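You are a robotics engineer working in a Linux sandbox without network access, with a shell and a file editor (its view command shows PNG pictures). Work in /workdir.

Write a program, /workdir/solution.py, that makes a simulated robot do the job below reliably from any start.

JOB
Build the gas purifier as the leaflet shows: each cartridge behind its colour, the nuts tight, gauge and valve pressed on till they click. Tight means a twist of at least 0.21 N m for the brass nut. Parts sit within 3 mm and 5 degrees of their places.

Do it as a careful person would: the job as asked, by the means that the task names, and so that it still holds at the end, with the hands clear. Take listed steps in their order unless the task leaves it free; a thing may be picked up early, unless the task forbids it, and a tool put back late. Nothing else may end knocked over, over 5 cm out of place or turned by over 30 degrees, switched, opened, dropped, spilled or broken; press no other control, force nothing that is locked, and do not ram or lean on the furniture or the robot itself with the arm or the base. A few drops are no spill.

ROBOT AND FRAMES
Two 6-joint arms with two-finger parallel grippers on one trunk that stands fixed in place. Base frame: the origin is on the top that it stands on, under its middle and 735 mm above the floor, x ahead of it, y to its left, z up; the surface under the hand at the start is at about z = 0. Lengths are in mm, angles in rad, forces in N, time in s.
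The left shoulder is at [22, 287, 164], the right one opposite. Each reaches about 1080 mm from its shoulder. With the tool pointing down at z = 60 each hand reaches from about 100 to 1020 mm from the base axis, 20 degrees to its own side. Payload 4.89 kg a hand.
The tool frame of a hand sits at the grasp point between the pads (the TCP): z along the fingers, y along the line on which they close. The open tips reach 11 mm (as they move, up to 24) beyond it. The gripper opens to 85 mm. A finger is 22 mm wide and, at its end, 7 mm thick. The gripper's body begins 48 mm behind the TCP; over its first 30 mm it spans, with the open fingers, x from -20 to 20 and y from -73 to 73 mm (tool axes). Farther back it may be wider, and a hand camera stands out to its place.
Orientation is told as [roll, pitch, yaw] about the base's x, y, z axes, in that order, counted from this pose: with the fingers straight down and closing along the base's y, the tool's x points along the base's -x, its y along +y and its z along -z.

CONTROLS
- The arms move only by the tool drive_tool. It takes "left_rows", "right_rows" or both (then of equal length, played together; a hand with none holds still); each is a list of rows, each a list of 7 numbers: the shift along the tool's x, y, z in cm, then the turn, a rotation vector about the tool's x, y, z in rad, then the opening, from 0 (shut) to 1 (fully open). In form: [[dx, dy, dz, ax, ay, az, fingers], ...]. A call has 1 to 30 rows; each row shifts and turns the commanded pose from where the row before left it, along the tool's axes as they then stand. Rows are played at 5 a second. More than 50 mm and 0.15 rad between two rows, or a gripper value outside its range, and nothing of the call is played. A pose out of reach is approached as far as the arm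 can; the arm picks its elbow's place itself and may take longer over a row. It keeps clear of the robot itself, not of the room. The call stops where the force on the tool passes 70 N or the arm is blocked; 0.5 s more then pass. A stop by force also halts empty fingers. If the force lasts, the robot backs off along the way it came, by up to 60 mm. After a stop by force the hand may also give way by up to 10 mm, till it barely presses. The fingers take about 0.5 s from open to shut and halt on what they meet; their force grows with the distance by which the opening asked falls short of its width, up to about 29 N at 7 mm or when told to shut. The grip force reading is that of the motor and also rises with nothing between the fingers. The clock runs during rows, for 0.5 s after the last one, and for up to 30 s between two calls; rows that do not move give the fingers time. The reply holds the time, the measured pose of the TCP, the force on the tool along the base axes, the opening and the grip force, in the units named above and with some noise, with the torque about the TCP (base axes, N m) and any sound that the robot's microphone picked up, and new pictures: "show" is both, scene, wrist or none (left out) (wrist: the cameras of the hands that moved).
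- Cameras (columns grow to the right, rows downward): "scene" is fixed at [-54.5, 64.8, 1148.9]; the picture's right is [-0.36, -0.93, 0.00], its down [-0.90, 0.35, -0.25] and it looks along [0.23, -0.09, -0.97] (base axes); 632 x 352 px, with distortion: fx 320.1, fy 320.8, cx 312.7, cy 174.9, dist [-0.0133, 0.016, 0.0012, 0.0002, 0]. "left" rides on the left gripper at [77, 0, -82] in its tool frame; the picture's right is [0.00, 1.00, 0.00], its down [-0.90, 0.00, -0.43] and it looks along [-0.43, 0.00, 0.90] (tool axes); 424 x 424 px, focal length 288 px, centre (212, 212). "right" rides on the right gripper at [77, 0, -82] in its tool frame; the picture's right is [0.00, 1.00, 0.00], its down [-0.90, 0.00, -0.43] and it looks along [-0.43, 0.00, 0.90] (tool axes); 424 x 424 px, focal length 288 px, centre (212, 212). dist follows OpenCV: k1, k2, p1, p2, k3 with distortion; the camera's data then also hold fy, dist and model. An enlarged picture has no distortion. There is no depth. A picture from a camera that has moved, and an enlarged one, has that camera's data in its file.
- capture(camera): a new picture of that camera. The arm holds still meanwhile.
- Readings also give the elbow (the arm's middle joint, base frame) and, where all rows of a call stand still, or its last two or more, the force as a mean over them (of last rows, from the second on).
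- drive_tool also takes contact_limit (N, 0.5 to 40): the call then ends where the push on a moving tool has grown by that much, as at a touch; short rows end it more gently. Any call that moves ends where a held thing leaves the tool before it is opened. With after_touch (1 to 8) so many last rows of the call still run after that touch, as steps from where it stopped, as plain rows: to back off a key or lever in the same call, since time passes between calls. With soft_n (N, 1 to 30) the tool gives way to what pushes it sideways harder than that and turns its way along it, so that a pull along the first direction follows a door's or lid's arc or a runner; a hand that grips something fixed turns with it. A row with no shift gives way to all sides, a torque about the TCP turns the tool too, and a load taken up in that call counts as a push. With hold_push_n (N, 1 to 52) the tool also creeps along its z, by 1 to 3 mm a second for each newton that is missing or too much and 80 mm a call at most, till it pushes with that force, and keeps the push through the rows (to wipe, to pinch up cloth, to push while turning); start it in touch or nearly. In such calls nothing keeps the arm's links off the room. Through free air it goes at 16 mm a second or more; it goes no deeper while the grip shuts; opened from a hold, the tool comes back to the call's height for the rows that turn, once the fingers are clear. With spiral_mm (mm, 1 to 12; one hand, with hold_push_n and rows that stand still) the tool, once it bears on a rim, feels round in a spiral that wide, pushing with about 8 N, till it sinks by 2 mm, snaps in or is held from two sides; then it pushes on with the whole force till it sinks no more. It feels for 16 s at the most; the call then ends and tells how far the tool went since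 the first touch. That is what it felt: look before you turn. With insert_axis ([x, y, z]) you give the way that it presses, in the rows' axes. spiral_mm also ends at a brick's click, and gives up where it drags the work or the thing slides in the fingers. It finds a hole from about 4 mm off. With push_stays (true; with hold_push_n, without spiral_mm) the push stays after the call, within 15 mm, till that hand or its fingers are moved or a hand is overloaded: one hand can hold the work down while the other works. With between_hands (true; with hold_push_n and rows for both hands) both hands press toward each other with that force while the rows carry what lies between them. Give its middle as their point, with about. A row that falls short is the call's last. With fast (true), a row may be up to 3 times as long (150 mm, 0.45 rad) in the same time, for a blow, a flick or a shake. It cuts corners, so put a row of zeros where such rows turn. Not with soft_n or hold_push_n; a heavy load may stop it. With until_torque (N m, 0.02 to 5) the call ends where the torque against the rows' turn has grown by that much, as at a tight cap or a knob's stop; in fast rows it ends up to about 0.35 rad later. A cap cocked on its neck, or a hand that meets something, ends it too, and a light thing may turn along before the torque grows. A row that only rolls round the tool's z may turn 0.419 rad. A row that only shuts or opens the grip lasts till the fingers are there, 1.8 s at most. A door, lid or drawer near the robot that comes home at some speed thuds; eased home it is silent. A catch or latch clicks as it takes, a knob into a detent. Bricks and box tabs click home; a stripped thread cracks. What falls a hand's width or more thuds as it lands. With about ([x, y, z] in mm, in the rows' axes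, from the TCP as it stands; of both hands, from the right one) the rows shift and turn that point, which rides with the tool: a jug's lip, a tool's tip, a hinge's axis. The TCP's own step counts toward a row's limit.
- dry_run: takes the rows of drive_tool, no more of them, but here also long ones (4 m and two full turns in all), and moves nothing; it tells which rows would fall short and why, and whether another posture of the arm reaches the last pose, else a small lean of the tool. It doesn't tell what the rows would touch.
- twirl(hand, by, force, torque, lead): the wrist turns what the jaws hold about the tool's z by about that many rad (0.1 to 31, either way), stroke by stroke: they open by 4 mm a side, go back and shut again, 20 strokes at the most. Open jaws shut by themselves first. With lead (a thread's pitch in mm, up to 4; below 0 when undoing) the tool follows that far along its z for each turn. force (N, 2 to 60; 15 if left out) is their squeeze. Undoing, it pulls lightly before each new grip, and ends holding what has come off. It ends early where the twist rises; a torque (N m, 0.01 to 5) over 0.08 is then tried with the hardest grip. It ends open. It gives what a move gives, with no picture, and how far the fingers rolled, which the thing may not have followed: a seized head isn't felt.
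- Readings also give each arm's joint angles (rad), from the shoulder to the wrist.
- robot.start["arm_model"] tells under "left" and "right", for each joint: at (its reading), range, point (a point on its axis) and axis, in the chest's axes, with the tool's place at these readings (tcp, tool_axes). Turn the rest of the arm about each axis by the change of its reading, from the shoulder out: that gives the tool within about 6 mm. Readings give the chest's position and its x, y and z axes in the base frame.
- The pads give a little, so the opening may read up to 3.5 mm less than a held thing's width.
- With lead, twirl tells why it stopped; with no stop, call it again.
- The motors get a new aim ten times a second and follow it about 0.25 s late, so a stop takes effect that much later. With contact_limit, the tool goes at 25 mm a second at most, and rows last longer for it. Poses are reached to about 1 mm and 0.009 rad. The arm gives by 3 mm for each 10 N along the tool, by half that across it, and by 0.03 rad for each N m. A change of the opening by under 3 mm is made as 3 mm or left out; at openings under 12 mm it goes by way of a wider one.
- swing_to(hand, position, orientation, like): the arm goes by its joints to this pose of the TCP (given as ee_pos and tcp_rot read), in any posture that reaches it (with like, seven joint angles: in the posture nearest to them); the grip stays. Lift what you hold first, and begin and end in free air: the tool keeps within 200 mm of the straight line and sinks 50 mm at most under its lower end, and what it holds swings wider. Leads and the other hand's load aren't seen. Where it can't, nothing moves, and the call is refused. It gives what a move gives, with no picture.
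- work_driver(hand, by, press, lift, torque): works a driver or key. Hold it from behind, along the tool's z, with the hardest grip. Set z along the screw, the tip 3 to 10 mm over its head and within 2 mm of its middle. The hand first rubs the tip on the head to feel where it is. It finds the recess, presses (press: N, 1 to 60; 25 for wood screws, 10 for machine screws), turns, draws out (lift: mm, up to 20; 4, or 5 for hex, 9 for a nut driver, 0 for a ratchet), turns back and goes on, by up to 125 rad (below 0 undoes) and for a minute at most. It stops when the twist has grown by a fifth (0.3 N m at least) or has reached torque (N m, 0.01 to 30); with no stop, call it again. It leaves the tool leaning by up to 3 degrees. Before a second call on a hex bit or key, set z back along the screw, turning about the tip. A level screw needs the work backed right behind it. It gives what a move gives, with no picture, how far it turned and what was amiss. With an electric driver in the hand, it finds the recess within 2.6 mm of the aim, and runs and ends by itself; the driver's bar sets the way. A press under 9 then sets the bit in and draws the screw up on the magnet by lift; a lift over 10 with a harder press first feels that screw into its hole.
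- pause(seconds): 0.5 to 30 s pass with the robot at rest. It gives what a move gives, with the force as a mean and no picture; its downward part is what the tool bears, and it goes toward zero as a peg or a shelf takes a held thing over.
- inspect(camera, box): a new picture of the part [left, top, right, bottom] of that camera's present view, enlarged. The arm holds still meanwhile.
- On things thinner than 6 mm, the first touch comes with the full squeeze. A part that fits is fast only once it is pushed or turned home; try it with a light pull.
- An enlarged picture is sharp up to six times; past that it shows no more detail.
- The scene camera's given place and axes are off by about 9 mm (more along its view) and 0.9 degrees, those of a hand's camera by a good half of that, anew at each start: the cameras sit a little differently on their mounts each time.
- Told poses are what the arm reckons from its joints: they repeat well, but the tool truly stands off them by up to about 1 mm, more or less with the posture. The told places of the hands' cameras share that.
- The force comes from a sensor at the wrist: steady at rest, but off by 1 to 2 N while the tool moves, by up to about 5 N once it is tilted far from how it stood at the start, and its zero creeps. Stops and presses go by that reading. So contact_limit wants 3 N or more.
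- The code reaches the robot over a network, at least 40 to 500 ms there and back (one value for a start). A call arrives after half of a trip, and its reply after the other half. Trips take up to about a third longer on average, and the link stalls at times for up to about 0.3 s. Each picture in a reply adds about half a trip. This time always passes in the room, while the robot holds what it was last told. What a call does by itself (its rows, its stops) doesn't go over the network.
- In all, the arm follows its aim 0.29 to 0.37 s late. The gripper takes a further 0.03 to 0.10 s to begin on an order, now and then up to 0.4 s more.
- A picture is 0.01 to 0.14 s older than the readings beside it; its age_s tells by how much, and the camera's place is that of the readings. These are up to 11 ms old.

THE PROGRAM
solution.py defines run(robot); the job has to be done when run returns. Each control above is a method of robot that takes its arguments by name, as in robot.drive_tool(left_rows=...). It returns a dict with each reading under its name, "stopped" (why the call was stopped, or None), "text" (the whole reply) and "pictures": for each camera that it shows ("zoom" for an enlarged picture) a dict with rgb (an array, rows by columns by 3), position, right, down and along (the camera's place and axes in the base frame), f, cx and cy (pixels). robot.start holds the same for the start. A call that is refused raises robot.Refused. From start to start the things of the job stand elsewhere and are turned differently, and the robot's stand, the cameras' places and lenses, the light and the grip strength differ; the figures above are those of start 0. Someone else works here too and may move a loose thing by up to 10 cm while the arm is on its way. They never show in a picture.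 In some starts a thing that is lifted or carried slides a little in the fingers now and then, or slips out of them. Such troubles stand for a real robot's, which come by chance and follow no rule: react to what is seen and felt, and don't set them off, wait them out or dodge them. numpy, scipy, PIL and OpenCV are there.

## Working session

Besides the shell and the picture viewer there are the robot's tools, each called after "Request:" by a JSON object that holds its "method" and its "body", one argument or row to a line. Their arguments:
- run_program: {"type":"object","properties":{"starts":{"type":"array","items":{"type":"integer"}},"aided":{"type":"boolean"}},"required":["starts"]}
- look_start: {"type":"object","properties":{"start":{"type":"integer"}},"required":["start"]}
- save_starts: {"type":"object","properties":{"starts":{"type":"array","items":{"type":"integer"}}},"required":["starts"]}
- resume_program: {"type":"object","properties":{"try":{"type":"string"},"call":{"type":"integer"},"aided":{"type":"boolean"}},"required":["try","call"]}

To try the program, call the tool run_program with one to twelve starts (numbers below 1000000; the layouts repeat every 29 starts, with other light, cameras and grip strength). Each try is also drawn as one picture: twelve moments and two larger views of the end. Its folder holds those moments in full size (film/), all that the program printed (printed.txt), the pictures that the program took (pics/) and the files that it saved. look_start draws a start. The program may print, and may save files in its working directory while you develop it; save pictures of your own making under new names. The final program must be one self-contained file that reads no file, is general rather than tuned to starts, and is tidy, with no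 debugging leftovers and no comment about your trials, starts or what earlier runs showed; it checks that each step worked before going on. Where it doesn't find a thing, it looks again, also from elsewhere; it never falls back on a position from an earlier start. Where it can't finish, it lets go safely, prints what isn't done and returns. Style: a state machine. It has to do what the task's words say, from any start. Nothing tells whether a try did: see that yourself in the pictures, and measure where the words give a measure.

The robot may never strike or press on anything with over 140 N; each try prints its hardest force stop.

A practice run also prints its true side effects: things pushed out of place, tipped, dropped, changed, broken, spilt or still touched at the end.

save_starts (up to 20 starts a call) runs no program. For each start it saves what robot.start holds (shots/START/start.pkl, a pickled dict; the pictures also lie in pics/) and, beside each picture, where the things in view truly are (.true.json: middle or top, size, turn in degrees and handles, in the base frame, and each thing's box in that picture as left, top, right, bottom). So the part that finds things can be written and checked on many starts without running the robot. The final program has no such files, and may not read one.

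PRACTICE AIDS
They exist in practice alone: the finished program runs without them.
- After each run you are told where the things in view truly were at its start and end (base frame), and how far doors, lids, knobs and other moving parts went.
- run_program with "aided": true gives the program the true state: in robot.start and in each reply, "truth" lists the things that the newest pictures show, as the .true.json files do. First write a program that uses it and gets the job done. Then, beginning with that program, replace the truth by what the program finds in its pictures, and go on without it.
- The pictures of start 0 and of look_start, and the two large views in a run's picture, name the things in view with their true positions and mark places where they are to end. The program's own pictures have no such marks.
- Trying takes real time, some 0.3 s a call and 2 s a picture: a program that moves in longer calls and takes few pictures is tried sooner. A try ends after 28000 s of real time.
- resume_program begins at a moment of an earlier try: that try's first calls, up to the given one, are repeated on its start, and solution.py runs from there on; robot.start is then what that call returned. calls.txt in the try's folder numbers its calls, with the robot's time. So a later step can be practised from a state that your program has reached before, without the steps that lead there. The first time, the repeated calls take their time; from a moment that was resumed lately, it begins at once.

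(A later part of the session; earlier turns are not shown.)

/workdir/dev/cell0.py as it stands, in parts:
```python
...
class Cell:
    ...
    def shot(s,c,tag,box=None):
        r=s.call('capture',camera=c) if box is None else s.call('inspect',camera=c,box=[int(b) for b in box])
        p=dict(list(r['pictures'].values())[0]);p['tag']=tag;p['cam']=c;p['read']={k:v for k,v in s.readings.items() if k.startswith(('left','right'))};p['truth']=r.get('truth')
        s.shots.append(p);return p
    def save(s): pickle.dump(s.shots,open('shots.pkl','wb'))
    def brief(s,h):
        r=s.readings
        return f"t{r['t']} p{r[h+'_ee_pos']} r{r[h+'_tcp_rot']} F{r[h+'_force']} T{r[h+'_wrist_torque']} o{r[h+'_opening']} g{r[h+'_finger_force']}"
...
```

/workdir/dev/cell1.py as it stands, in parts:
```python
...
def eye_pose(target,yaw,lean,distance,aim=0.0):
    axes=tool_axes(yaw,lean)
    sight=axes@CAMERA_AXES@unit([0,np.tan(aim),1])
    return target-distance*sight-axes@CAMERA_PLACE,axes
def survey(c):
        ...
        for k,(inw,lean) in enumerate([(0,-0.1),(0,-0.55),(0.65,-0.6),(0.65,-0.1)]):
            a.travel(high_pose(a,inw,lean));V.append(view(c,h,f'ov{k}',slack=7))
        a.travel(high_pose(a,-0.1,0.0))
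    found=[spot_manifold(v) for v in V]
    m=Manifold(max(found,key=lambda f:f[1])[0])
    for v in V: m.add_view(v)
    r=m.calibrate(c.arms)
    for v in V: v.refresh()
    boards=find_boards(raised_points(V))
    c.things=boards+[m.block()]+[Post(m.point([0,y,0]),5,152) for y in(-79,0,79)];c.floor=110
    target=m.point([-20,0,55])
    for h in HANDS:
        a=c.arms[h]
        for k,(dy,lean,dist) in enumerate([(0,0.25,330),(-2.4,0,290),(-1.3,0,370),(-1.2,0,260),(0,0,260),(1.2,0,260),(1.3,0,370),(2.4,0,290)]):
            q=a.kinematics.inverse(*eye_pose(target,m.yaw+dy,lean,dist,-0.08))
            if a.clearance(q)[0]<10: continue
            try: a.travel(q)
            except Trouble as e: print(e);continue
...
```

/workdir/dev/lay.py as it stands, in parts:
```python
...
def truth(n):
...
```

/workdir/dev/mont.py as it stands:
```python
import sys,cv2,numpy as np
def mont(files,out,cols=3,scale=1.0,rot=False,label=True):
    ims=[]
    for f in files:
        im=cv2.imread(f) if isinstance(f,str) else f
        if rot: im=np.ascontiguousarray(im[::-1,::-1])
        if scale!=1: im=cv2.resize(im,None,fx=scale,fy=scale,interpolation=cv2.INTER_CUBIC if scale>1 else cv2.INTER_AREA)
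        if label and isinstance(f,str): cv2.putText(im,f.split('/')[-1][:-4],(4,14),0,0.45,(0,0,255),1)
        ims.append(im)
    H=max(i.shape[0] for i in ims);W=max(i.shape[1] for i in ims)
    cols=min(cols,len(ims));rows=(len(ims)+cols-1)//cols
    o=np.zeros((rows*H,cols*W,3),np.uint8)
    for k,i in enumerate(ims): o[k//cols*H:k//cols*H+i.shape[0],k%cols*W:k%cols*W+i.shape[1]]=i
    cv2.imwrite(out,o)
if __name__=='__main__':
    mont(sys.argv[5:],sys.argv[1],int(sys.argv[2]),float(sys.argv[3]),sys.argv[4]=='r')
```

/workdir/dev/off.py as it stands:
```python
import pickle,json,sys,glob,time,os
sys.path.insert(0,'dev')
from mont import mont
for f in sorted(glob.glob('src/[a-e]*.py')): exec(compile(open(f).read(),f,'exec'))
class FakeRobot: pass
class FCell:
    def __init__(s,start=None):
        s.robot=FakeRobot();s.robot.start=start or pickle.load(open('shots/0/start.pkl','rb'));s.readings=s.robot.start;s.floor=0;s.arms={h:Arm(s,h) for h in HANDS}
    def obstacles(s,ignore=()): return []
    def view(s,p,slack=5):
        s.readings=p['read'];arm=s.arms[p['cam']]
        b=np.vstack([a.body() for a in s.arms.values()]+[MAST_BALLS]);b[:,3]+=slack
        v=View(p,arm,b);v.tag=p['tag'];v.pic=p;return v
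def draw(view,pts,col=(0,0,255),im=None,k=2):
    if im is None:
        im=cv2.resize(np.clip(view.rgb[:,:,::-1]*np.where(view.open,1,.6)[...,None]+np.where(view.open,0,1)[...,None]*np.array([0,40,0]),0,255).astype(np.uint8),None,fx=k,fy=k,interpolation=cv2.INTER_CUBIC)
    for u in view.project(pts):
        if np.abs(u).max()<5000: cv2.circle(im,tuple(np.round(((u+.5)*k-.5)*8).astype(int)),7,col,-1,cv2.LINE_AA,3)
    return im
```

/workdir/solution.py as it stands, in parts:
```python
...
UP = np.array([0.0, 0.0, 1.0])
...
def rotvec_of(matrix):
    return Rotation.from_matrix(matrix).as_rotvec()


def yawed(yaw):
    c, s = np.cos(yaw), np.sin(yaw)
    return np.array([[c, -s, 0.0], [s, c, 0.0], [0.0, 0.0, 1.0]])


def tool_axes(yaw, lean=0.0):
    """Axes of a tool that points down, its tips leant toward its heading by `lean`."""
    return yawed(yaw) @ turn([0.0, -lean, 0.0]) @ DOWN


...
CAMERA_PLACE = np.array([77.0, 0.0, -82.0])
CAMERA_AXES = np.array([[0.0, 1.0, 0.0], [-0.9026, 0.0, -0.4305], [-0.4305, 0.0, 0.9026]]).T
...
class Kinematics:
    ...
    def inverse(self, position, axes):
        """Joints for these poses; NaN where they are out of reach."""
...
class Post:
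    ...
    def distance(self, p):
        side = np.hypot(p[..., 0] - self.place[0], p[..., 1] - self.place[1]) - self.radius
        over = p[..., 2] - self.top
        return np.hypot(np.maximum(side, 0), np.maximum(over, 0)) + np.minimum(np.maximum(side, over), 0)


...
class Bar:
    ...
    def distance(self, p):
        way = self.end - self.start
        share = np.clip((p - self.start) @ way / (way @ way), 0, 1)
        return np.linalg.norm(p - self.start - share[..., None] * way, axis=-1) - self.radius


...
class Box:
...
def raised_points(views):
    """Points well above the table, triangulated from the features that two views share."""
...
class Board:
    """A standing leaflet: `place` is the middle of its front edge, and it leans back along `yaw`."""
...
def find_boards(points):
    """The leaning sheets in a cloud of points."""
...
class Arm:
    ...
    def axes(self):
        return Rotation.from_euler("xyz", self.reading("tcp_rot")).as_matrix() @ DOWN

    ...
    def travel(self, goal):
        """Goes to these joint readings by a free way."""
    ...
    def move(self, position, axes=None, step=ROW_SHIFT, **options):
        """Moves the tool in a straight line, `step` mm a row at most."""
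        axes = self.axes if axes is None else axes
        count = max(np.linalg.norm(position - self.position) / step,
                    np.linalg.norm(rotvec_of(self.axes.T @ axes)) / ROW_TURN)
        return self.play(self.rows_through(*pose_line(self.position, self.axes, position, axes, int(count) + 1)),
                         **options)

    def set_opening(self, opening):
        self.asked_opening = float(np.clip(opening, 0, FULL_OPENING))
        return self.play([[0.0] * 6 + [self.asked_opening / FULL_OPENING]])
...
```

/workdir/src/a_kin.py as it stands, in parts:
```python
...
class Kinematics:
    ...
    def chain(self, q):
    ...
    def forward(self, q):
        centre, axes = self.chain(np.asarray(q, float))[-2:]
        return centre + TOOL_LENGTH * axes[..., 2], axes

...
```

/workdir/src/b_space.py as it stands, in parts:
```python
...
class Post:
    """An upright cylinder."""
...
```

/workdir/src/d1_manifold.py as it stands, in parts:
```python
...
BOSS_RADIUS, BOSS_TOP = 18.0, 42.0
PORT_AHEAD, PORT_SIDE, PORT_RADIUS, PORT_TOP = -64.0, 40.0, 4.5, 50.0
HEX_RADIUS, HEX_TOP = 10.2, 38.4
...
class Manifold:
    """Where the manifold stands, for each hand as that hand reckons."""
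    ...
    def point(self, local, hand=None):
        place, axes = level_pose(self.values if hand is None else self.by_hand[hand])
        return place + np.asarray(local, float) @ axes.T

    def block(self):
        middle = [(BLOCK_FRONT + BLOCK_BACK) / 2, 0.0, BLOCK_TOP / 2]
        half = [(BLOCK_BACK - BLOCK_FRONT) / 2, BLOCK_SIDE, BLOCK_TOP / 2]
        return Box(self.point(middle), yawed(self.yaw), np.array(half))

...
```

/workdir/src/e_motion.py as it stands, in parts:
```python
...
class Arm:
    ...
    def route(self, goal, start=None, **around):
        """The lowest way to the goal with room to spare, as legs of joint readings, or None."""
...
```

View /workdir/v/a.png

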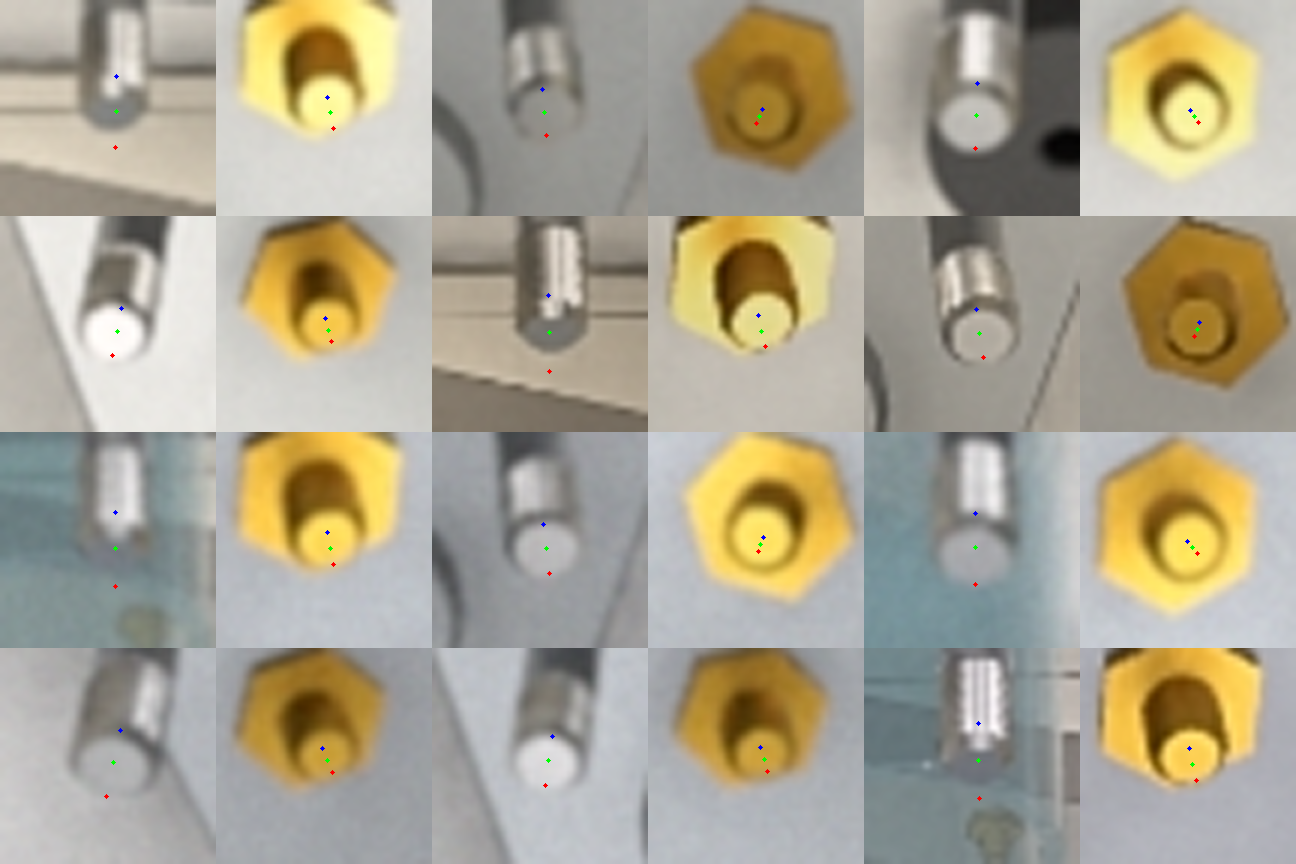

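```bash
cd /workdir && sed -i 's/-64.0, 40.0, 4.5, 50.0/-64.0, 40.0, 4.5, 51.0/' src/d1_manifold.py && python3 - <<'E'
s=open('dev/cell1.py').read()
s=s.replace("boards=find_boards(raised_points(V))","P=raised_points(V);boards=find_boards(P[Box(m.point([-24,0,80]),yawed(m.yaw),np.array([64,124,85])).distance(P)>20])")
s=s.replace("5,152) for y in(-79,0,79)","5,155) for y in(-80,0,80)")
s+='''
def keep(c,m):
    pickle.dump(dict(err={h:a.mount_error for h,a in c.arms.items()},values=m.values,by_hand=m.by_hand,boards=[vars(t) for t in c.things if isinstance(t,Board)]),open('cal.pkl','wb'))
def resume(robot,path):
    st=pickle.load(open('/workdir/shots/0/start.pkl','rb'))
    for k in('arm_model','chest position'):
        if k not in robot.start: robot.start[k]=st[k]
    c=Cell(robot);d=pickle.load(open(path,'rb'));m=Manifold(d['values']);m.by_hand=d['by_hand']
    for h,a in c.arms.items(): a.mount_error=d['err'][h]
    c.things=[Board(**b) for b in d['boards']]+[m.block()];c.floor=0
    return c,m
def settle(a,p,ax,n=2,verbose=False):
    for _ in range(n):
        e=np.linalg.norm(a.position-p);r=np.linalg.norm(rotvec_of(a.axes.T@ax))
        if verbose: print('   err',(a.position-p).round(2),rotvec_of(a.axes@ax.T).round(4))
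        if e<0.2 and r<0.002: return
        a.move(p,ax)
    if verbose: print('   err',(a.position-p).round(2),rotvec_of(a.axes@ax.T).round(4))
def zoom_at(c,h,tag,point,half_mm):
    a=c.arms[h];loc=CAMERA_AXES.T@(a.axes.T@(point-a.position)-CAMERA_PLACE);u=212+288*loc[:2]/loc[2];z=max(36,min(210,288*half_mm/loc[2]))
    u=np.clip(u,z,424-z)
    return c.shot(h,tag,[u[0]-z,u[1]-z,u[0]+z,u[1]+z])
def go(a,p,ax):
    q=a.kinematics.inverse(np.array(p,float),ax);assert not np.isnan(q).any(),'reach'
    a.travel(q)
'''
open('dev/cell1.py','w').write(s)
E
cat > dev/e5.py <<'E'
def run(robot):
    c=Cell(robot)
    try:
        V,m=survey(c);keep(c,m);print(m.by_hand)
        a=c.arms['left'];c.floor=0;p=np.array([268.,171,0]);ax=tool_axes(-0.3)
        go(a,p+170*UP,ax);settle(a,p+170*UP,ax,3,True);c.shot('left','hover');zoom_at(c,'left','hoverz',p+42*UP,60)
        a.set_opening(55)
        a.move(p+72*UP,ax);settle(a,p+72*UP,ax,3,True);c.shot('left','down');print(c.brief('left'))
        a.set_opening(0);print(c.brief('left'));c.shot('left','grip')
        a.move(p+250*UP,ax);print(c.brief('left'));c.shot('left','lift')
    finally: c.save()
E
cat > mk.sh <<'E'
#!/bin/sh
cd /workdir && cat src/[a-e]*.py dev/cell0.py dev/cell1.py dev/$1.py > solution.py
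E
chmod +x mk.sh; ./mk.sh e5
```

```text
(no output)
```

Request:
{"method": "run_program", "body": {
  "starts": [8],
  "aided": true
}}

```text
start 8: the program ran to its end; ended at 108 s after 64 calls; force stops 0; side effects: gp drying is still touched; pressed on island far with the arm or base; picture: runs/009_start8/film.png
truly, at the start (base frame, mm): drying cartridge middle [268.0, 171.0, 42.0], turned 11.0 degrees; column sleeve middle [343.0, 70.0, 50.0], turned 79.0 degrees; column lid middle [525.0, -289.0, 11.0], turned -87.0 degrees; oxygen cartridge middle [228.0, 268.0, 42.0], turned -104.0 degrees; column sleeve middle [113.0, 93.0, 50.0], turned 37.0 degrees; column lid middle [135.0, -72.0, 11.0], turned -47.0 degrees; carbon cartridge middle [172.0, 4.0, 42.0], turned 89.0 degrees; column sleeve middle [269.0, 350.0, 50.0], turned -52.0 degrees; brass nut middle [252.0, -345.0, 9.0], turned -54.0 degrees; brass nut middle [380.0, -327.0, 9.0], turned 76.0 degrees; pressure gauge middle [420.0, -267.0, 18.0], turned 48.0 degrees; relief valve middle [373.0, -429.0, 20.0], turned -100.0 degrees; purifier leaflet middle [573.0, 10.0, 133.0], turned -86.0 degrees; pellet case middle [620.0, -520.0, 9.0], turned -8.0 degrees; brown sample box lid flap middle [704.0, -570.0, 2.0], turned to 0.0 degrees (shut 90.0, open 0.0); brown sample box right lid wing middle [792.0, -475.0, 2.0], turned to 0.0 degrees (shut 90.0, open 0.0)
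truly, at the end (base frame, mm): drying cartridge middle [268.0, 172.0, 220.0], turned 11.0 degrees; column sleeve middle [343.0, 70.0, 50.0], turned 79.0 degrees; column lid middle [525.0, -289.0, 11.0], turned -87.0 degrees; oxygen cartridge middle [228.0, 268.0, 42.0], turned -104.0 degrees; column sleeve middle [113.0, 93.0, 50.0], turned 37.0 degrees; column lid middle [135.0, -72.0, 11.0], turned -47.0 degrees; carbon cartridge middle [172.0, 4.0, 42.0], turned 89.0 degrees; column sleeve middle [269.0, 350.0, 50.0], turned -52.0 degrees; brass nut middle [252.0, -345.0, 9.0], turned -54.0 degrees; brass nut middle [380.0, -327.0, 9.0], turned 76.0 degrees; pressure gauge middle [420.0, -267.0, 18.0], turned 48.0 degrees; relief valve middle [373.0, -429.0, 20.0], turned -100.0 degrees; purifier leaflet middle [573.0, 10.0, 133.0], turned -86.0 degrees
truly, parts that move: brown sample box lid flap turns from 90 (shut) to 0 (open) degrees: 0 at the start, 0 to 0 on the way, 0 at the end; brown sample box right lid wing turns from 90 (shut) to 0 (open) degrees: 0 at the start, 0 to 0 on the way, 0 at the end
drive_tool 71.5 None ['hardest press of base, trunk or arm so far: 105 N', 'stops so far: 8']
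   drive_tool 75.6 None ['hardest press of base, trunk or arm so far: 105 N', 'stops so far: 8']
   drive_tool 77.9 None ['hardest press of base, trunk or arm so far: 105 N', 'stops so far: 8']
   drive_tool 81.5 None ['hardest press of base, trunk or arm so far: 105 N', 'stops so far: 8']
   drive_tool 86.9 None ['hardest press of base, trunk or arm so far: 105 N', 'stops so far: 8']
cal 0.32 16 [([481.0, 2.0, 0.0], np.float64(0.08), 214)]
{'left': array([ 3.04288804e+02, -1.19845561e+02, -2.49650860e-04, -2.65112646e-01]), 'right': array([ 3.04375465e+02, -1.20254538e+02,  1.34505765e-04, -1.35627528e+00])}
   drive_tool 92.9 None ['hardest press of base, trunk or arm so far: 105 N', 'stops so far: 8']
   err [ 1.   0.4 -1. ] [ 0.0023 -0.0028  0.005 ]
   drive_tool 94.1 None ['hardest press of base, trunk or arm so far: 105 N', 'stops so far: 8']
   err [-0.6 -0.1  0.2] [ 0.0013 -0.0025 -0.002 ]
   drive_tool 95.3 None ['hardest press of base, trunk or arm so far: 105 N', 'stops so far: 8']
   err [ 0.2 -0.3  0.2] [ 0.0013 -0.0025 -0.002 ]
   drive_tool 96.5 None ['hardest press of base, trunk or arm so far: 105 N', 'stops so far: 8']
   err [0.7 0.6 0.1] [-0.0046  0.0088 -0.002 ]
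   drive_tool 98.7 None ['hardest press of base, trunk or arm so far: 105 N', 'stops so far: 8']
   drive_tool 100.2 None ['hardest press of base, trunk or arm so far: 105 N', 'stops so far: 8']
   err [-1.  -0.1 -0.2] [ 0.0019 -0.0006  0.005 ]
   drive_tool 101.4 None ['hardest press of base, trunk or arm so far: 105 N', 'stops so far: 8']
   err [ 0.3 -0.2 -0.1] [ 0.0013 -0.0025 -0.001 ]
   drive_tool 102.6 None ['hardest press of base, trunk or arm so far: 105 N', 'stops so far: 8']
   err [ 0.3 -0.1 -0.1] [ 0.0013 -0.0025 -0.001 ]
   drive_tool 103.8 None ['hardest press of base, trunk or arm so far: 105 N', 'stops so far: 8']
   err [ 0.3 -0.1 -0.1] [ 0.0013 -0.0025 -0.001 ]
t103.8 p[268.3, 170.9, 71.9] r[0.002, -0.002, -0.301] F[-0.6, 0.8, 0.4] T[-0.12, -0.1, 0.01] o55.3 g0.0
   drive_tool 105.6 None ['hardest press of base, trunk or arm so far: 105 N', 'stops so far: 8']
t105.6 p[268.2, 170.9, 72.1] r[-0.003, -0.001, -0.302] F[-0.3, 0.9, 0.3] T[-0.06, -0.04, 0.01] o29.6 g31.0
   drive_tool 107.7 None ['hardest press of base, trunk or arm so far: 105 N', 'stops so far: 8']
t107.7 p[268.1, 171.7, 250.0] r[-0.003, -0.001, -0.302] F[-0.7, 0.4, -1.1] T[-0.05, -0.09, 0.0] o29.6 g30.6
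```

```bash
cd /workdir && cut -c1-200 runs/009_start8/calls.txt | sed -n 30,52p; ls runs/009_start8/film; python3 - <<'E'
import pickle
S=pickle.load(open('runs/009_start8/shots.pkl','rb'))
for p in S: print(p['cam'],p['tag'],p['read'][p['cam']+'_ee_pos'],p['read'][p['cam']+'_tcp_rot'],p['read'][p['cam']+'_joint angles'])
E
```

```text
30 48.5 s drive_tool
31 52.2 s drive_tool
32 55.9 s drive_tool
33 56.1 s inspect
34 61.6 s drive_tool
35 61.9 s inspect
36 65.1 s drive_tool
37 65.4 s inspect
38 67.3 s drive_tool
39 67.6 s inspect
40 71.5 s drive_tool
41 71.7 s inspect
42 75.6 s drive_tool
43 75.8 s inspect
44 77.9 s drive_tool
45 78.1 s inspect
46 81.5 s drive_tool
47 81.8 s inspect
48 86.9 s drive_tool
49 92.9 s drive_tool
50 94.1 s drive_tool
51 95.3 s drive_tool
52 96.5 s drive_tool
00_0s.png
01_11s.png
02_16s.png
03_27s.png
04_43s.png
05_48s.png
06_62s.png
07_67s.png
08_82s.png
09_93s.png
10_99s.png
11_108s.png
left ov0 [474.9, 286.3, 533.1] [0.0, 0.105, 0.002] [-0.002, 0.002, 0.0, 1.049, 0.944, 1.571, 0.002]
left ov1 [359.1, 286.0, 525.3] [0.003, 0.546, -0.003] [0.003, -0.002, 0.0, 1.052, 0.504, 1.574, 0.0]
left ov2 [205.7, 140.2, 527.9] [0.0, 0.602, -0.649] [0.651, 0.0, 0.0, 1.051, 0.449, 1.571, 0.002]
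left ov3 [309.9, 62.4, 533.7] [0.002, 0.105, -0.648] [0.649, 0.003, 0.0, 1.044, 0.942, 1.573, 0.002]
right ov0 [475.1, -286.4, 532.6] [0.002, 0.099, 0.005] [-0.002, -0.002, 0.0, 1.052, 0.951, 1.569, -0.005]
right ov1 [359.4, -285.0, 526.7] [0.0, 0.544, 0.0] [0.002, 0.0, 0.0, 1.045, 0.501, 1.569, 0.002]
right ov2 [206.6, -141.0, 527.5] [0.0, 0.607, 0.651] [0.649, 0.003, 0.0, 1.051, 0.445, 1.573, -0.002]
right ov3 [309.0, -62.2, 533.6] [0.0, 0.103, 0.649] [0.651, 0.002, 0.0, 1.047, 0.946, 1.571, 0.0]
right cal0 [189.5, -120.2, 263.7] [0.0, -0.251, -0.004] [0.892, -0.518, 0.0, 2.218, 1.861, 1.766, 0.88]
right cal1 [303.8, -102.2, 244.5] [0.0, 0.0, -2.398] [0.576, -0.248, 0.0, 2.047, 1.799, 1.571, 2.974]
right cal2 [269.5, -67.4, 318.6] [0.004, 0.0, -1.302] [0.703, -0.248, 0.0, 1.859, 1.614, 1.573, 2.005]
right cal3 [278.1, -105.1, 216.1] [-0.002, 0.0, -1.203] [0.607, -0.276, 0.0, 2.143, 1.866, 1.571, 1.81]
right cal4 [268.9, -120.6, 215.5] [0.002, 0.0, 0.002] [0.585, -0.33, 0.0, 2.182, 1.852, 1.569, 0.583]
right cal5 [278.4, -134.9, 216.0] [0.002, 0.003, 1.204] [0.534, -0.344, 0.0, 2.189, 1.84, 1.571, -0.67]
right cal6 [269.3, -173.2, 318.9] [-0.002, 0.002, 1.294] [0.443, -0.482, 0.0, 2.0, 1.52, 1.574, -0.852]
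right cal7 [303.7, -138.3, 244.1] [0.002, -0.004, 2.404] [0.487, -0.325, 0.0, 2.101, 1.775, 1.569, -1.915]
left hover [268.7, 171.6, 170.1] [-0.007, 0.007, -0.302] [0.44, -0.412, 0.0, 2.349, 1.932, 1.562, 0.136]
left hoverz [268.7, 171.6, 170.1] [-0.007, 0.007, -0.302] [0.44, -0.412, 0.0, 2.349, 1.932, 1.562, 0.136]
left down [268.3, 170.9, 71.9] [0.002, -0.002, -0.301] [0.452, -0.222, 0.0, 2.534, 2.314, 1.573, 0.148]
left grip [268.2, 170.9, 72.1] [-0.003, -0.001, -0.302] [0.447, -0.225, 0.0, 2.536, 2.314, 1.567, 0.145]
left lift [268.1, 171.7, 250.0] [-0.003, -0.001, -0.302] [0.443, -0.476, 0.0, 2.175, 1.7, 1.567, 0.141]
```

View /workdir/runs/009_start8/film.png

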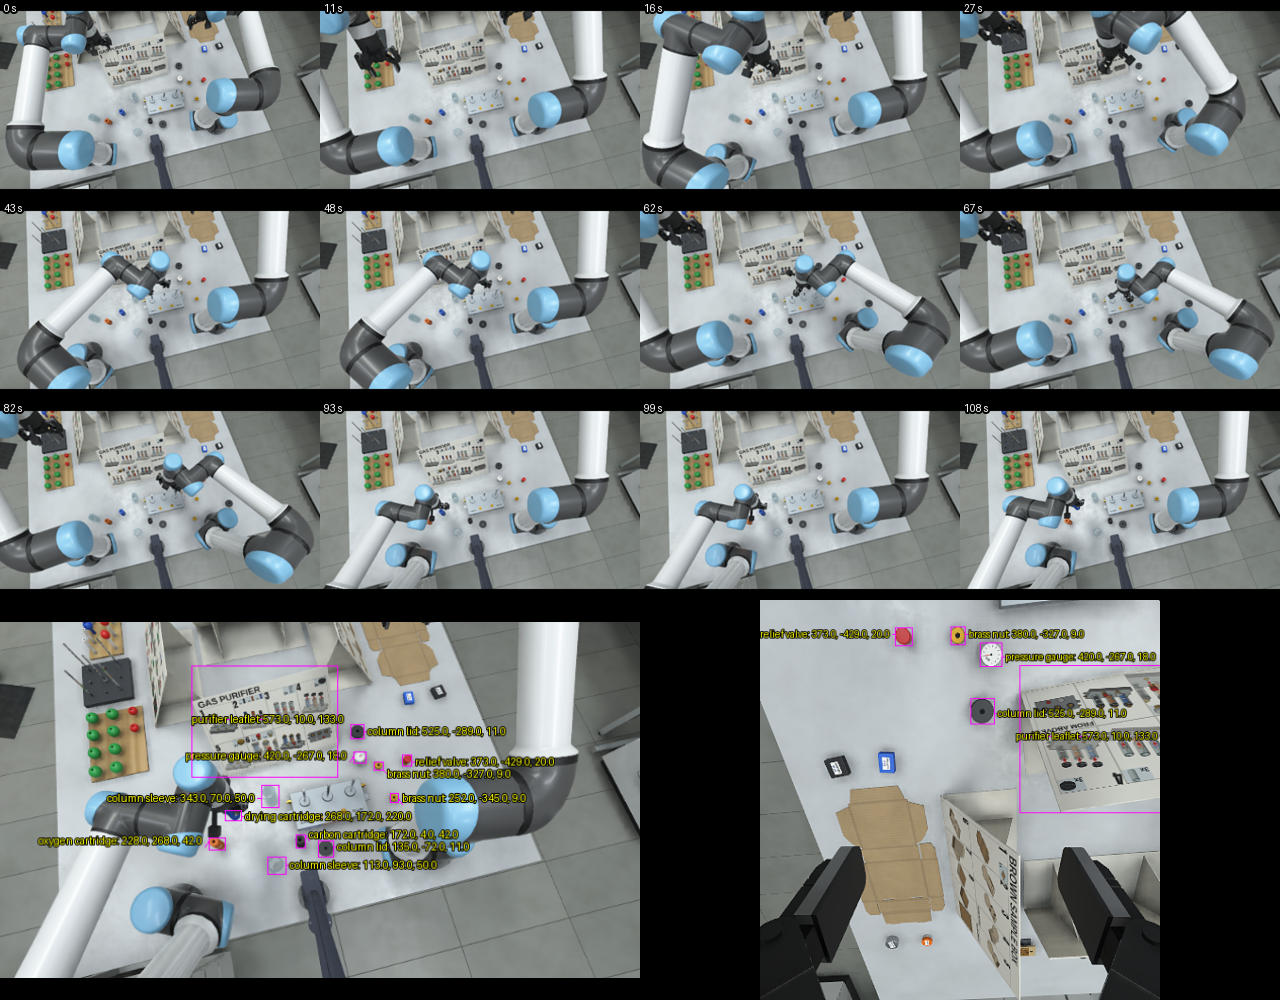

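```bash
cd /workdir && cat runs/009_start8/printed.txt | head -5; cat > dev/t_rt.py <<'E'
exec(open('dev/off.py').read())
S=pickle.load(open('runs/009_start8/shots.pkl','rb'));d=pickle.load(open('runs/009_start8/cal.pkl','rb'))
c=FCell();m=Manifold(d['values']);T=[Board(**b) for b in d['boards']]+[m.block()]+[Post(m.point([0,y,0]),5,155) for y in(-80,0,80)]
c.obstacles=lambda ignore=():T;c.floor=110
R={p['tag']:p['read'] for p in S if p['cam']=='right'}
a=c.arms['right']
for x,y in(('cal3','cal4'),('cal4','cal5'),('cal5','cal6')):
    c.readings=R[y];g=a.joints;c.readings=R[x]
    legs=a.route(g);print(x,y,[len(l) for l in legs])
    for l in legs: print('  ',l[-1].round(2),a.kinematics.forward(l[-1])[0].round())
E
python3 dev/t_rt.py; python3 dev/mont.py v/a.png 2 1 n runs/009_start8/film/06_62s.png runs/009_start8/film/07_67s.png runs/009_start8/film/08_82s.png runs/009_start8/film/00_0s.png; ls runs/009_start8/pics | head -50 | tr '\n' ' '
```

```text
   drive_tool 37.9 stopped in row 15 (left hand): the arm was blocked (upper arm on something outside); the commanded pose is now the measured one ['the left upper arm leant on something, up to 135 N', 'hardest press of base, trunk or arm so far: 105 N', 'stops so far: 1', 'stopped in row 15 (left hand): the arm was blocked (upper arm on something outside); the commanded pose is now the measured one']
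the left arm was stopped: stopped in row 15 (left hand): the arm was blocked (upper arm on something outside); the commanded pose is now the measured one
   drive_tool 39.7 stopped in row 5 (left hand): the arm was blocked (upper arm on something outside); the commanded pose is now the measured one ['the left upper arm leant on something, up to 78 N', 'hardest press of base, trunk or arm so far: 105 N', 'stops so far: 2', 'stopped in row 5 (left hand): the arm was blocked (upper arm on something outside); the commanded pose is now the measured one']
the left arm was stopped: stopped in row 5 (left hand): the arm was blocked (upper arm on something outside); the commanded pose is now the measured one
   drive_tool 41.8 stopped in row 6 (left hand): the arm was blocked (upper arm on something outside); the commanded pose is now the measured one ['the left upper arm leant on something, up to 108 N', 'hardest press of base, trunk or arm so far: 105 N', 'stops so far: 3', 'stopped in row 6 (left hand): the arm was blocked (upper arm on something outside); the commanded pose is now the measured one']
cal3 cal4 [13]
   [ 0.58 -0.33  2.18  1.85  1.57  0.58] [ 268. -121.  215.]
cal4 cal5 [13]
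   [ 0.53 -0.34  2.19  1.84  1.57 -0.67] [ 278. -135.  215.]
cal5 cal6 [7]
   [ 0.44 -0.48  2.    1.52  1.57 -0.85] [ 269. -173.  319.]
000_left.json 000_left.png 000_right.json 000_right.png 000_scene.json 000_scene.png 007_left.json 007_left.png 010_left.json 010_left.png 012_left.json 012_left.png 014_left.json 014_left.png 018_right.json 018_right.png 021_right.json 021_right.png 023_right.json 023_right.png 025_right.json 025_right.png 042_zoom.json 042_zoom.png 045_zoom.json 045_zoom.png 047_zoom.json 047_zoom.png 050_zoom.json 050_zoom.png 052_zoom.json 052_zoom.png 055_zoom.json 055_zoom.png 057_zoom.json 057_zoom.png 060_zoom.json 060_zoom.png 068_left.json 068_left.png 069_zoom.json 069_zoom.png 076_left.json 076_left.png 079_left.json 079_left.png 081_left.json 081_left.png 
```

View /workdir/v/a.png

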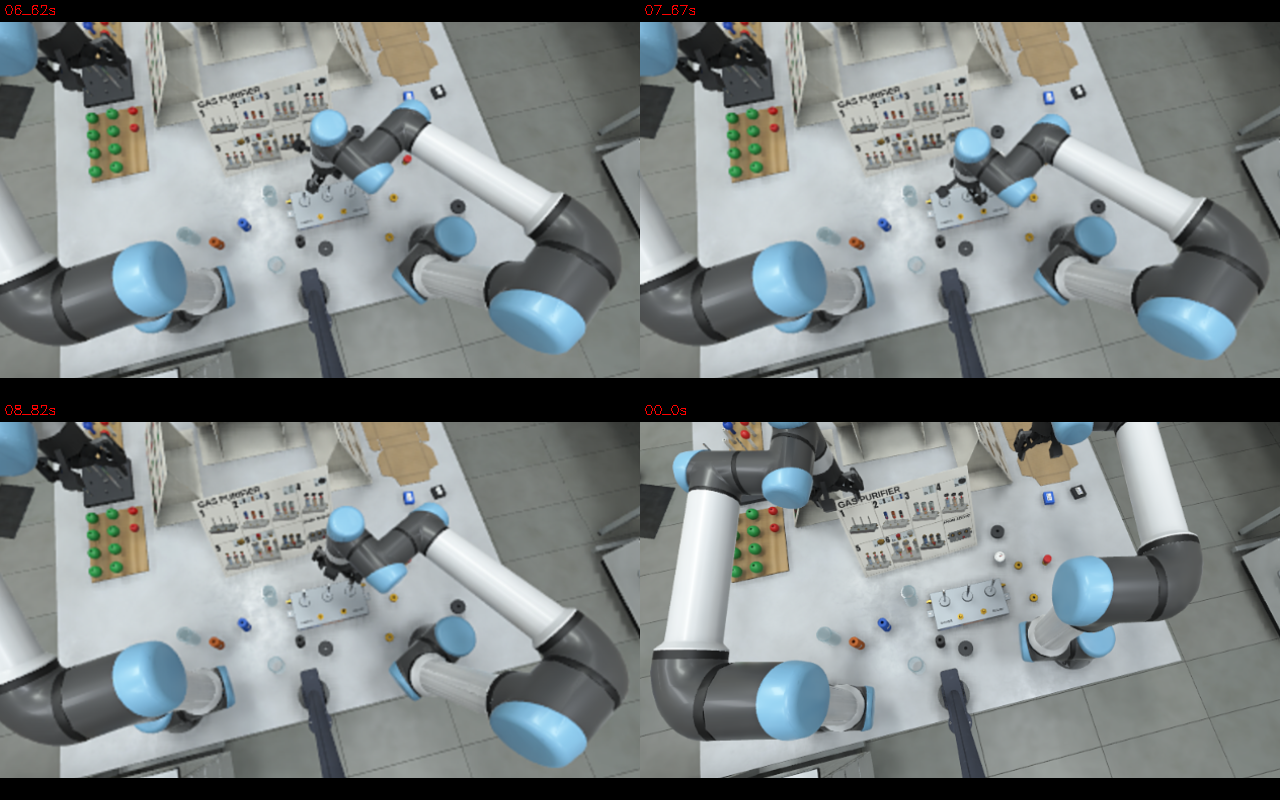

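```bash
cd /workdir && grep -v "^the left" runs/009_start8/printed.txt | cut -c1-170 | head -14; cat > dev/t_rt.py <<'E'
exec(open('dev/off.py').read())
d=pickle.load(open('runs/009_start8/cal.pkl','rb'))
exec(open('dev/cell1.py').read())
c=FCell();m=Manifold(d['values']);a=c.arms['left'];target=m.point([-20,0,55])
for k,(dy,lean,dist) in enumerate([(0,0.25,330),(-2.4,0,290),(-1.3,0,370),(-1.2,0,260),(0,0,260),(1.2,0,260),(1.3,0,370),(2.4,0,290)]):
    q=a.kinematics.inverse(*eye_pose(target,m.yaw+dy,lean,dist,-0.08));inw,el,wr,*_=a.kinematics.chain(q)
    print(k,q.round(2),el.round(),(el+138*inw).round())
E
python3 dev/t_rt.py; python3 dev/mont.py v/a.png 2 1 n runs/009_start8/film/03_27s.png runs/009_start8/film/04_43s.png shots/{8,0,1,2,3,4}/pics/000_scene.png
```

```text
   drive_tool 37.9 stopped in row 15 (left hand): the arm was blocked (upper arm on something outside); the commanded pose is now the measured one ['the left upper arm le
   drive_tool 39.7 stopped in row 5 (left hand): the arm was blocked (upper arm on something outside); the commanded pose is now the measured one ['the left upper arm lea
   drive_tool 41.8 stopped in row 6 (left hand): the arm was blocked (upper arm on something outside); the commanded pose is now the measured one ['the left upper arm lea
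   drive_tool 43.0 stopped in row 3 (left hand): the arm was blocked (upper arm on something outside); the commanded pose is now the measured one ['the left upper arm lea
   drive_tool 44.2 stopped in row 3 (left hand): the arm was blocked (upper arm on something outside); the commanded pose is now the measured one ['the left upper arm lea
   drive_tool 45.6 stopped in row 3 (left hand): the arm was blocked (upper arm on something outside); the commanded pose is now the measured one ['the left upper arm lea
   drive_tool 46.8 stopped in row 3 (left hand): the arm was blocked (upper arm on something outside); the commanded pose is now the measured one ['the left upper arm lea
   drive_tool 48.5 stopped in row 5 (left hand): the arm was blocked (upper arm on something outside); the commanded pose is now the measured one ['the left upper arm lea
   drive_tool 52.2 None ['the left upper arm leant on something, up to 40 N', 'hardest press of base, trunk or arm so far: 105 N', 'stops so far: 8']
   drive_tool 55.9 None ['hardest press of base, trunk or arm so far: 105 N', 'stops so far: 8']
   drive_tool 61.6 None ['hardest press of base, trunk or arm so far: 105 N', 'stops so far: 8']
   drive_tool 65.1 None ['hardest press of base, trunk or arm so far: 105 N', 'stops so far: 8']
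   drive_tool 67.3 None ['hardest press of base, trunk or arm so far: 105 N', 'stops so far: 8']
   drive_tool 71.5 None ['hardest press of base, trunk or arm so far: 105 N', 'stops so far: 8']
0 [1.2  0.11 1.71 1.91 1.8  1.18] [ 78. 375. 586.] [-51. 324. 586.]
1 [ 0.9   0.19  1.63  1.82  1.57 -1.5 ] [110. 357. 581.] [  2. 271. 581.]
2 [ 0.91  0.05  1.59  1.64  1.57 -0.39] [ 73. 403. 588.] [-35. 318. 588.]
3 [ 0.94  0.19  1.7   1.89  1.57 -0.26] [108. 355. 581.] [ -4. 273. 581.]
4 [0.97 0.21 1.67 1.89 1.57 0.97] [111. 345. 579.] [ -3. 267. 579.]
5 [0.97 0.25 1.62 1.87 1.57 2.17] [121. 332. 575.] [  7. 254. 575.]
6 [1.02 0.29 1.3  1.6  1.57 2.32] [125. 316. 571.] [  7. 243. 571.]
7 [ 0.94  0.27  1.53  1.8   1.57 -2.95] [126. 330. 574.] [ 15. 248. 574.]
```

View /workdir/v/a.png

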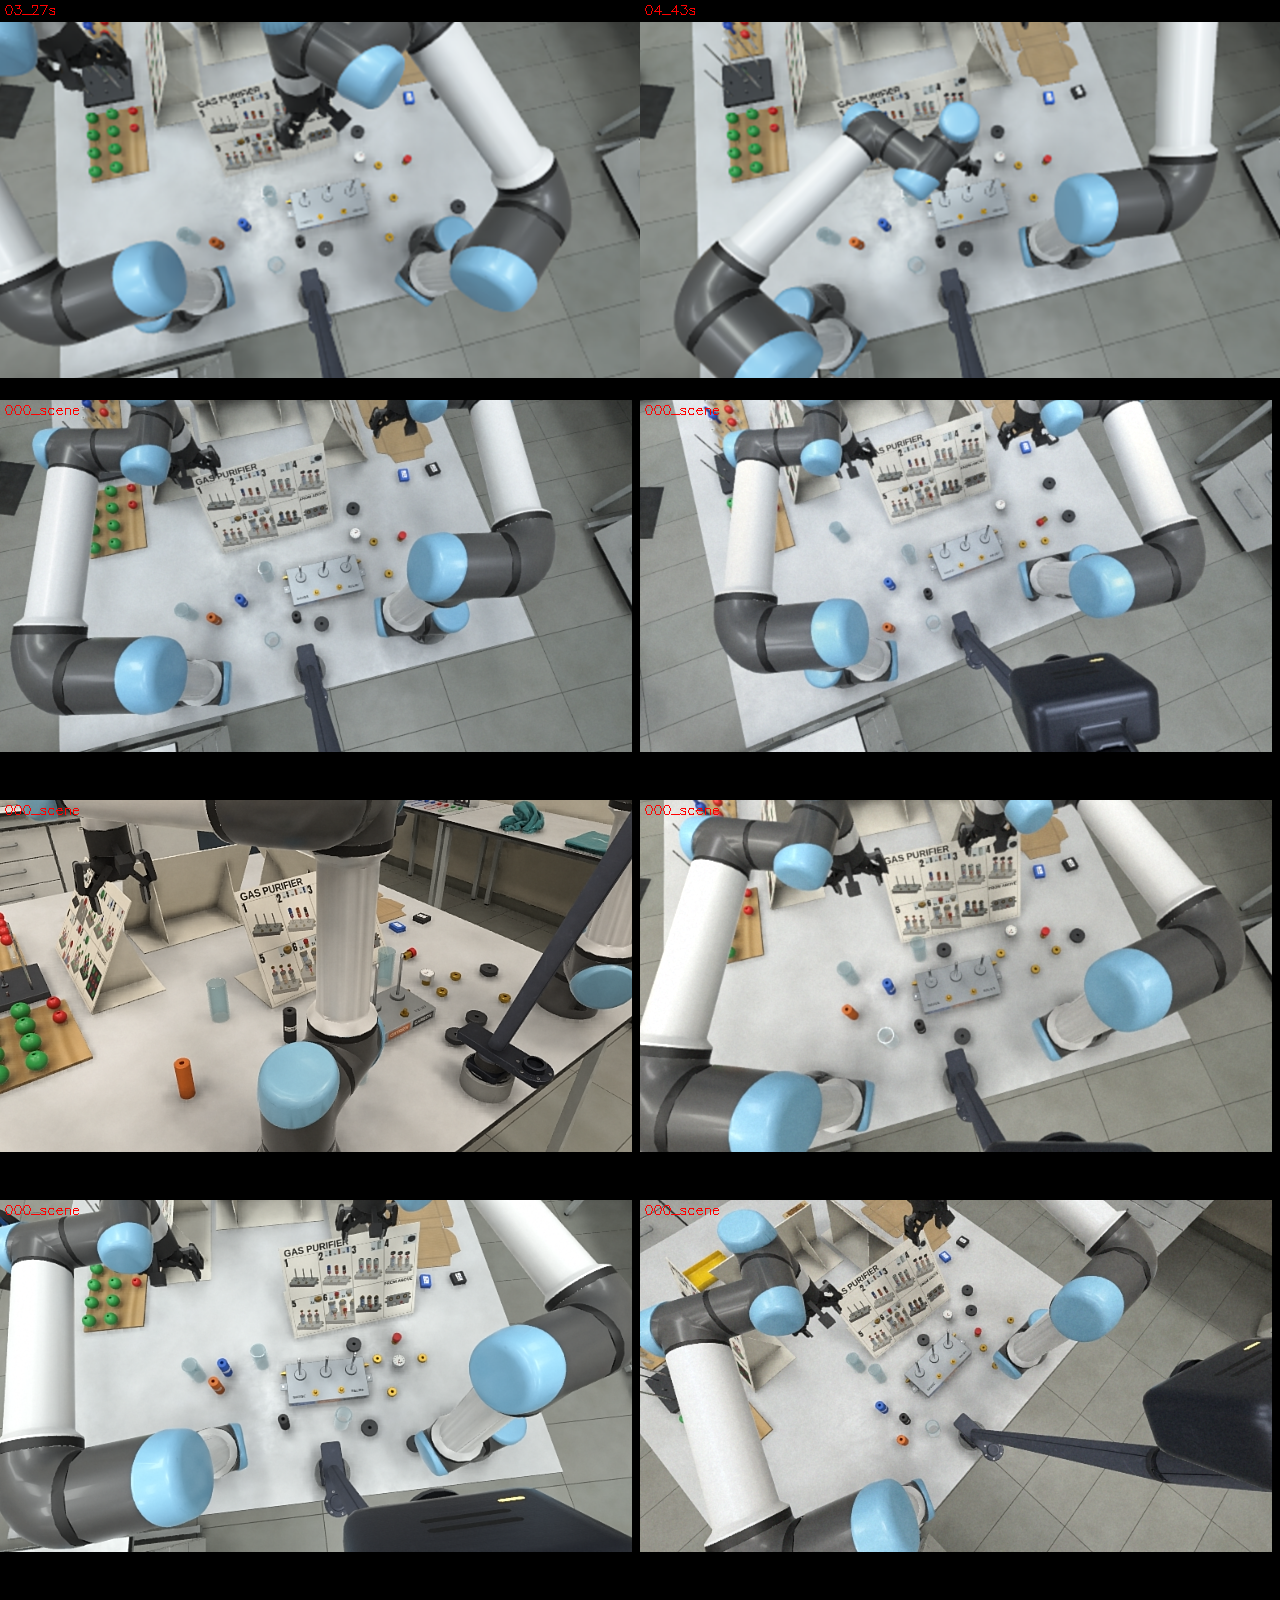

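```bash
cd /workdir && python3 - <<'E'
import sys,json,glob,pickle,numpy as np
sys.path.insert(0,'dev')
from lay import truth
for n in range(29):
    T=truth(n)
    j=json.load(open(f'shots/{n}/pics/000_scene.json'))
    print(n,[(t['name'][:6],t['centre'][:2],t['yaw']) for t in T if 'case' in t['name']],np.round(j['position']).tolist(),np.round(j['along'],2).tolist())
E
```

```text
0 [('pellet', [620.0, -520.0], -8.0)] [-54.0, 65.0, 1149.0] [0.23, -0.09, -0.97]
1 [] [-340.0, 685.0, 679.0] [0.68, -0.5, -0.54]
2 [('pellet', [620.0, -470.0], -8.0)] [-49.0, 44.0, 1078.0] [0.31, -0.08, -0.95]
3 [('pellet', [620.0, -420.0], -8.0)] [-98.0, 62.0, 1041.0] [0.37, -0.04, -0.93]
4 [] [-14.0, 129.0, 1038.0] [0.22, -0.24, -0.94]
5 [] [-38.0, 13.0, 1052.0] [0.33, -0.04, -0.94]
6 [('pellet', [620.0, -370.0], -8.0)] [-26.0, 145.0, 1164.0] [0.28, -0.01, -0.96]
7 [('pellet', [620.0, -470.0], -8.0)] [-0.0, -962.0, 452.0] [0.27, 0.9, -0.33]
8 [('pellet', [620.0, -520.0], -8.0)] [-4.0, -1.0, 1145.0] [0.29, -0.07, -0.96]
9 [('pellet', [620.0, -520.0], -8.0)] [-17.0, 208.0, 1098.0] [0.25, -0.33, -0.91]
10 [] [-89.0, 0.0, 834.0] [0.47, 0.0, -0.88]
11 [('pellet', [620.0, -370.0], -8.0)] [-86.0, 62.0, 1096.0] [0.29, -0.01, -0.96]
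12 [] [-82.0, 80.0, 1105.0] [0.32, -0.08, -0.94]
13 [('wafer ', [620.0, -590.0], 6.0), ('pellet', [620.0, -470.0], -8.0)] [-39.0, 68.0, 1090.0] [0.29, -0.16, -0.95]
14 [('pellet', [620.0, -470.0], -8.0)] [-16.0, 165.0, 1105.0] [0.15, -0.22, -0.96]
15 [] [-36.0, 39.0, 1149.0] [0.32, -0.14, -0.94]
16 [] [-12.0, -115.0, 1152.0] [0.3, 0.22, -0.93]
17 [] [-12.0, -21.0, 1190.0] [0.23, 0.02, -0.97]
18 [] [-100.0, 138.0, 1098.0] [0.37, -0.08, -0.92]
19 [] [-14.0, 38.0, 1123.0] [0.28, -0.06, -0.96]
20 [] [31.0, 128.0, 1078.0] [0.28, 0.04, -0.96]
21 [('pellet', [620.0, -270.0], -8.0)] [-48.0, 906.0, 754.0] [0.31, -0.69, -0.66]
22 [('pellet', [620.0, -520.0], -8.0), ('wafer ', [620.0, -640.0], 6.0)] [-8.0, 62.0, 1180.0] [0.31, -0.08, -0.95]
23 [] [840.0, 146.0, 1115.0] [-0.28, -0.04, -0.96]
24 [] [-100.0, -23.0, 829.0] [0.38, -0.14, -0.92]
25 [('pellet', [620.0, -470.0], -8.0)] [6.0, 14.0, 1144.0] [0.29, -0.03, -0.96]
26 [] [-51.0, -13.0, 1224.0] [0.34, 0.07, -0.94]
27 [('pellet', [620.0, -470.0], -8.0)] [-820.0, -1837.0, 977.0] [0.47, 0.8, -0.37]
28 [('pellet', [620.0, -520.0], -8.0)] [23.0, 83.0, 1126.0] [0.25, -0.17, -0.95]
```

```bash
cd /workdir && python3 dev/mont.py v/a.png 2 1 n shots/{27,7,21,9,22,28}/pics/000_scene.png
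```

```text
(no output)
```

View /workdir/v/a.png

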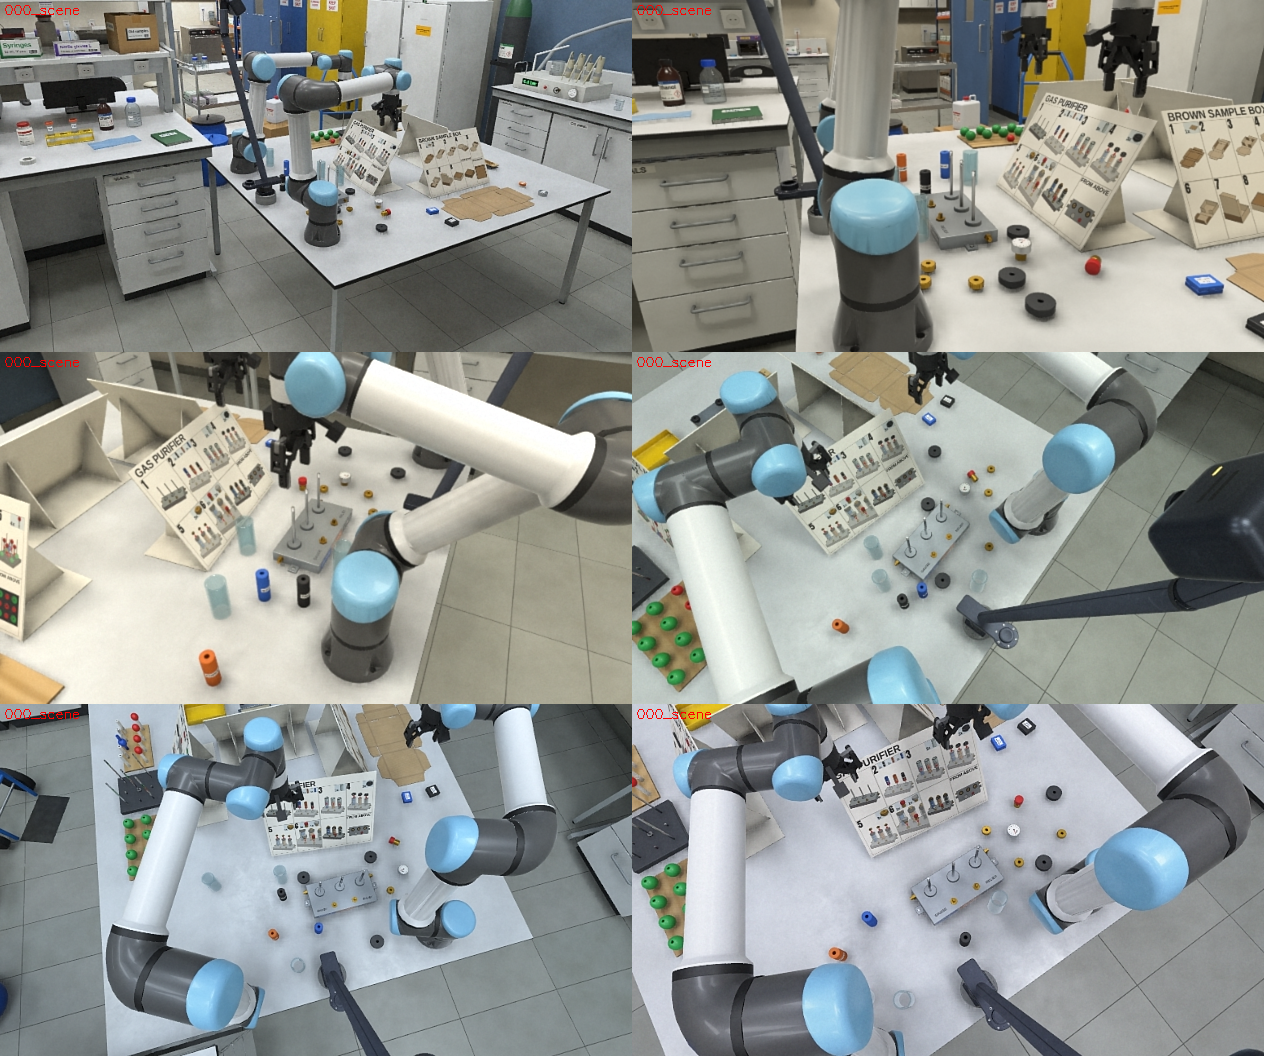

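```bash
cd /workdir && python3 - <<'E'
import cv2,numpy as np,sys
sys.path.insert(0,'dev')
from mont import mont
a=cv2.imread('shots/27/pics/000_scene.png')[70:190,120:280];b=cv2.imread('shots/7/pics/000_scene.png')[70:190,60:220]
c=cv2.imread('runs/009_start8/film/07_67s.png')[236:356,100:260];d=cv2.imread('shots/0/pics/000_scene.png')[232:352,90:250]
mont([a,b,c,d],'v/a.png',2,4)
E
```

```text
(no output)
```

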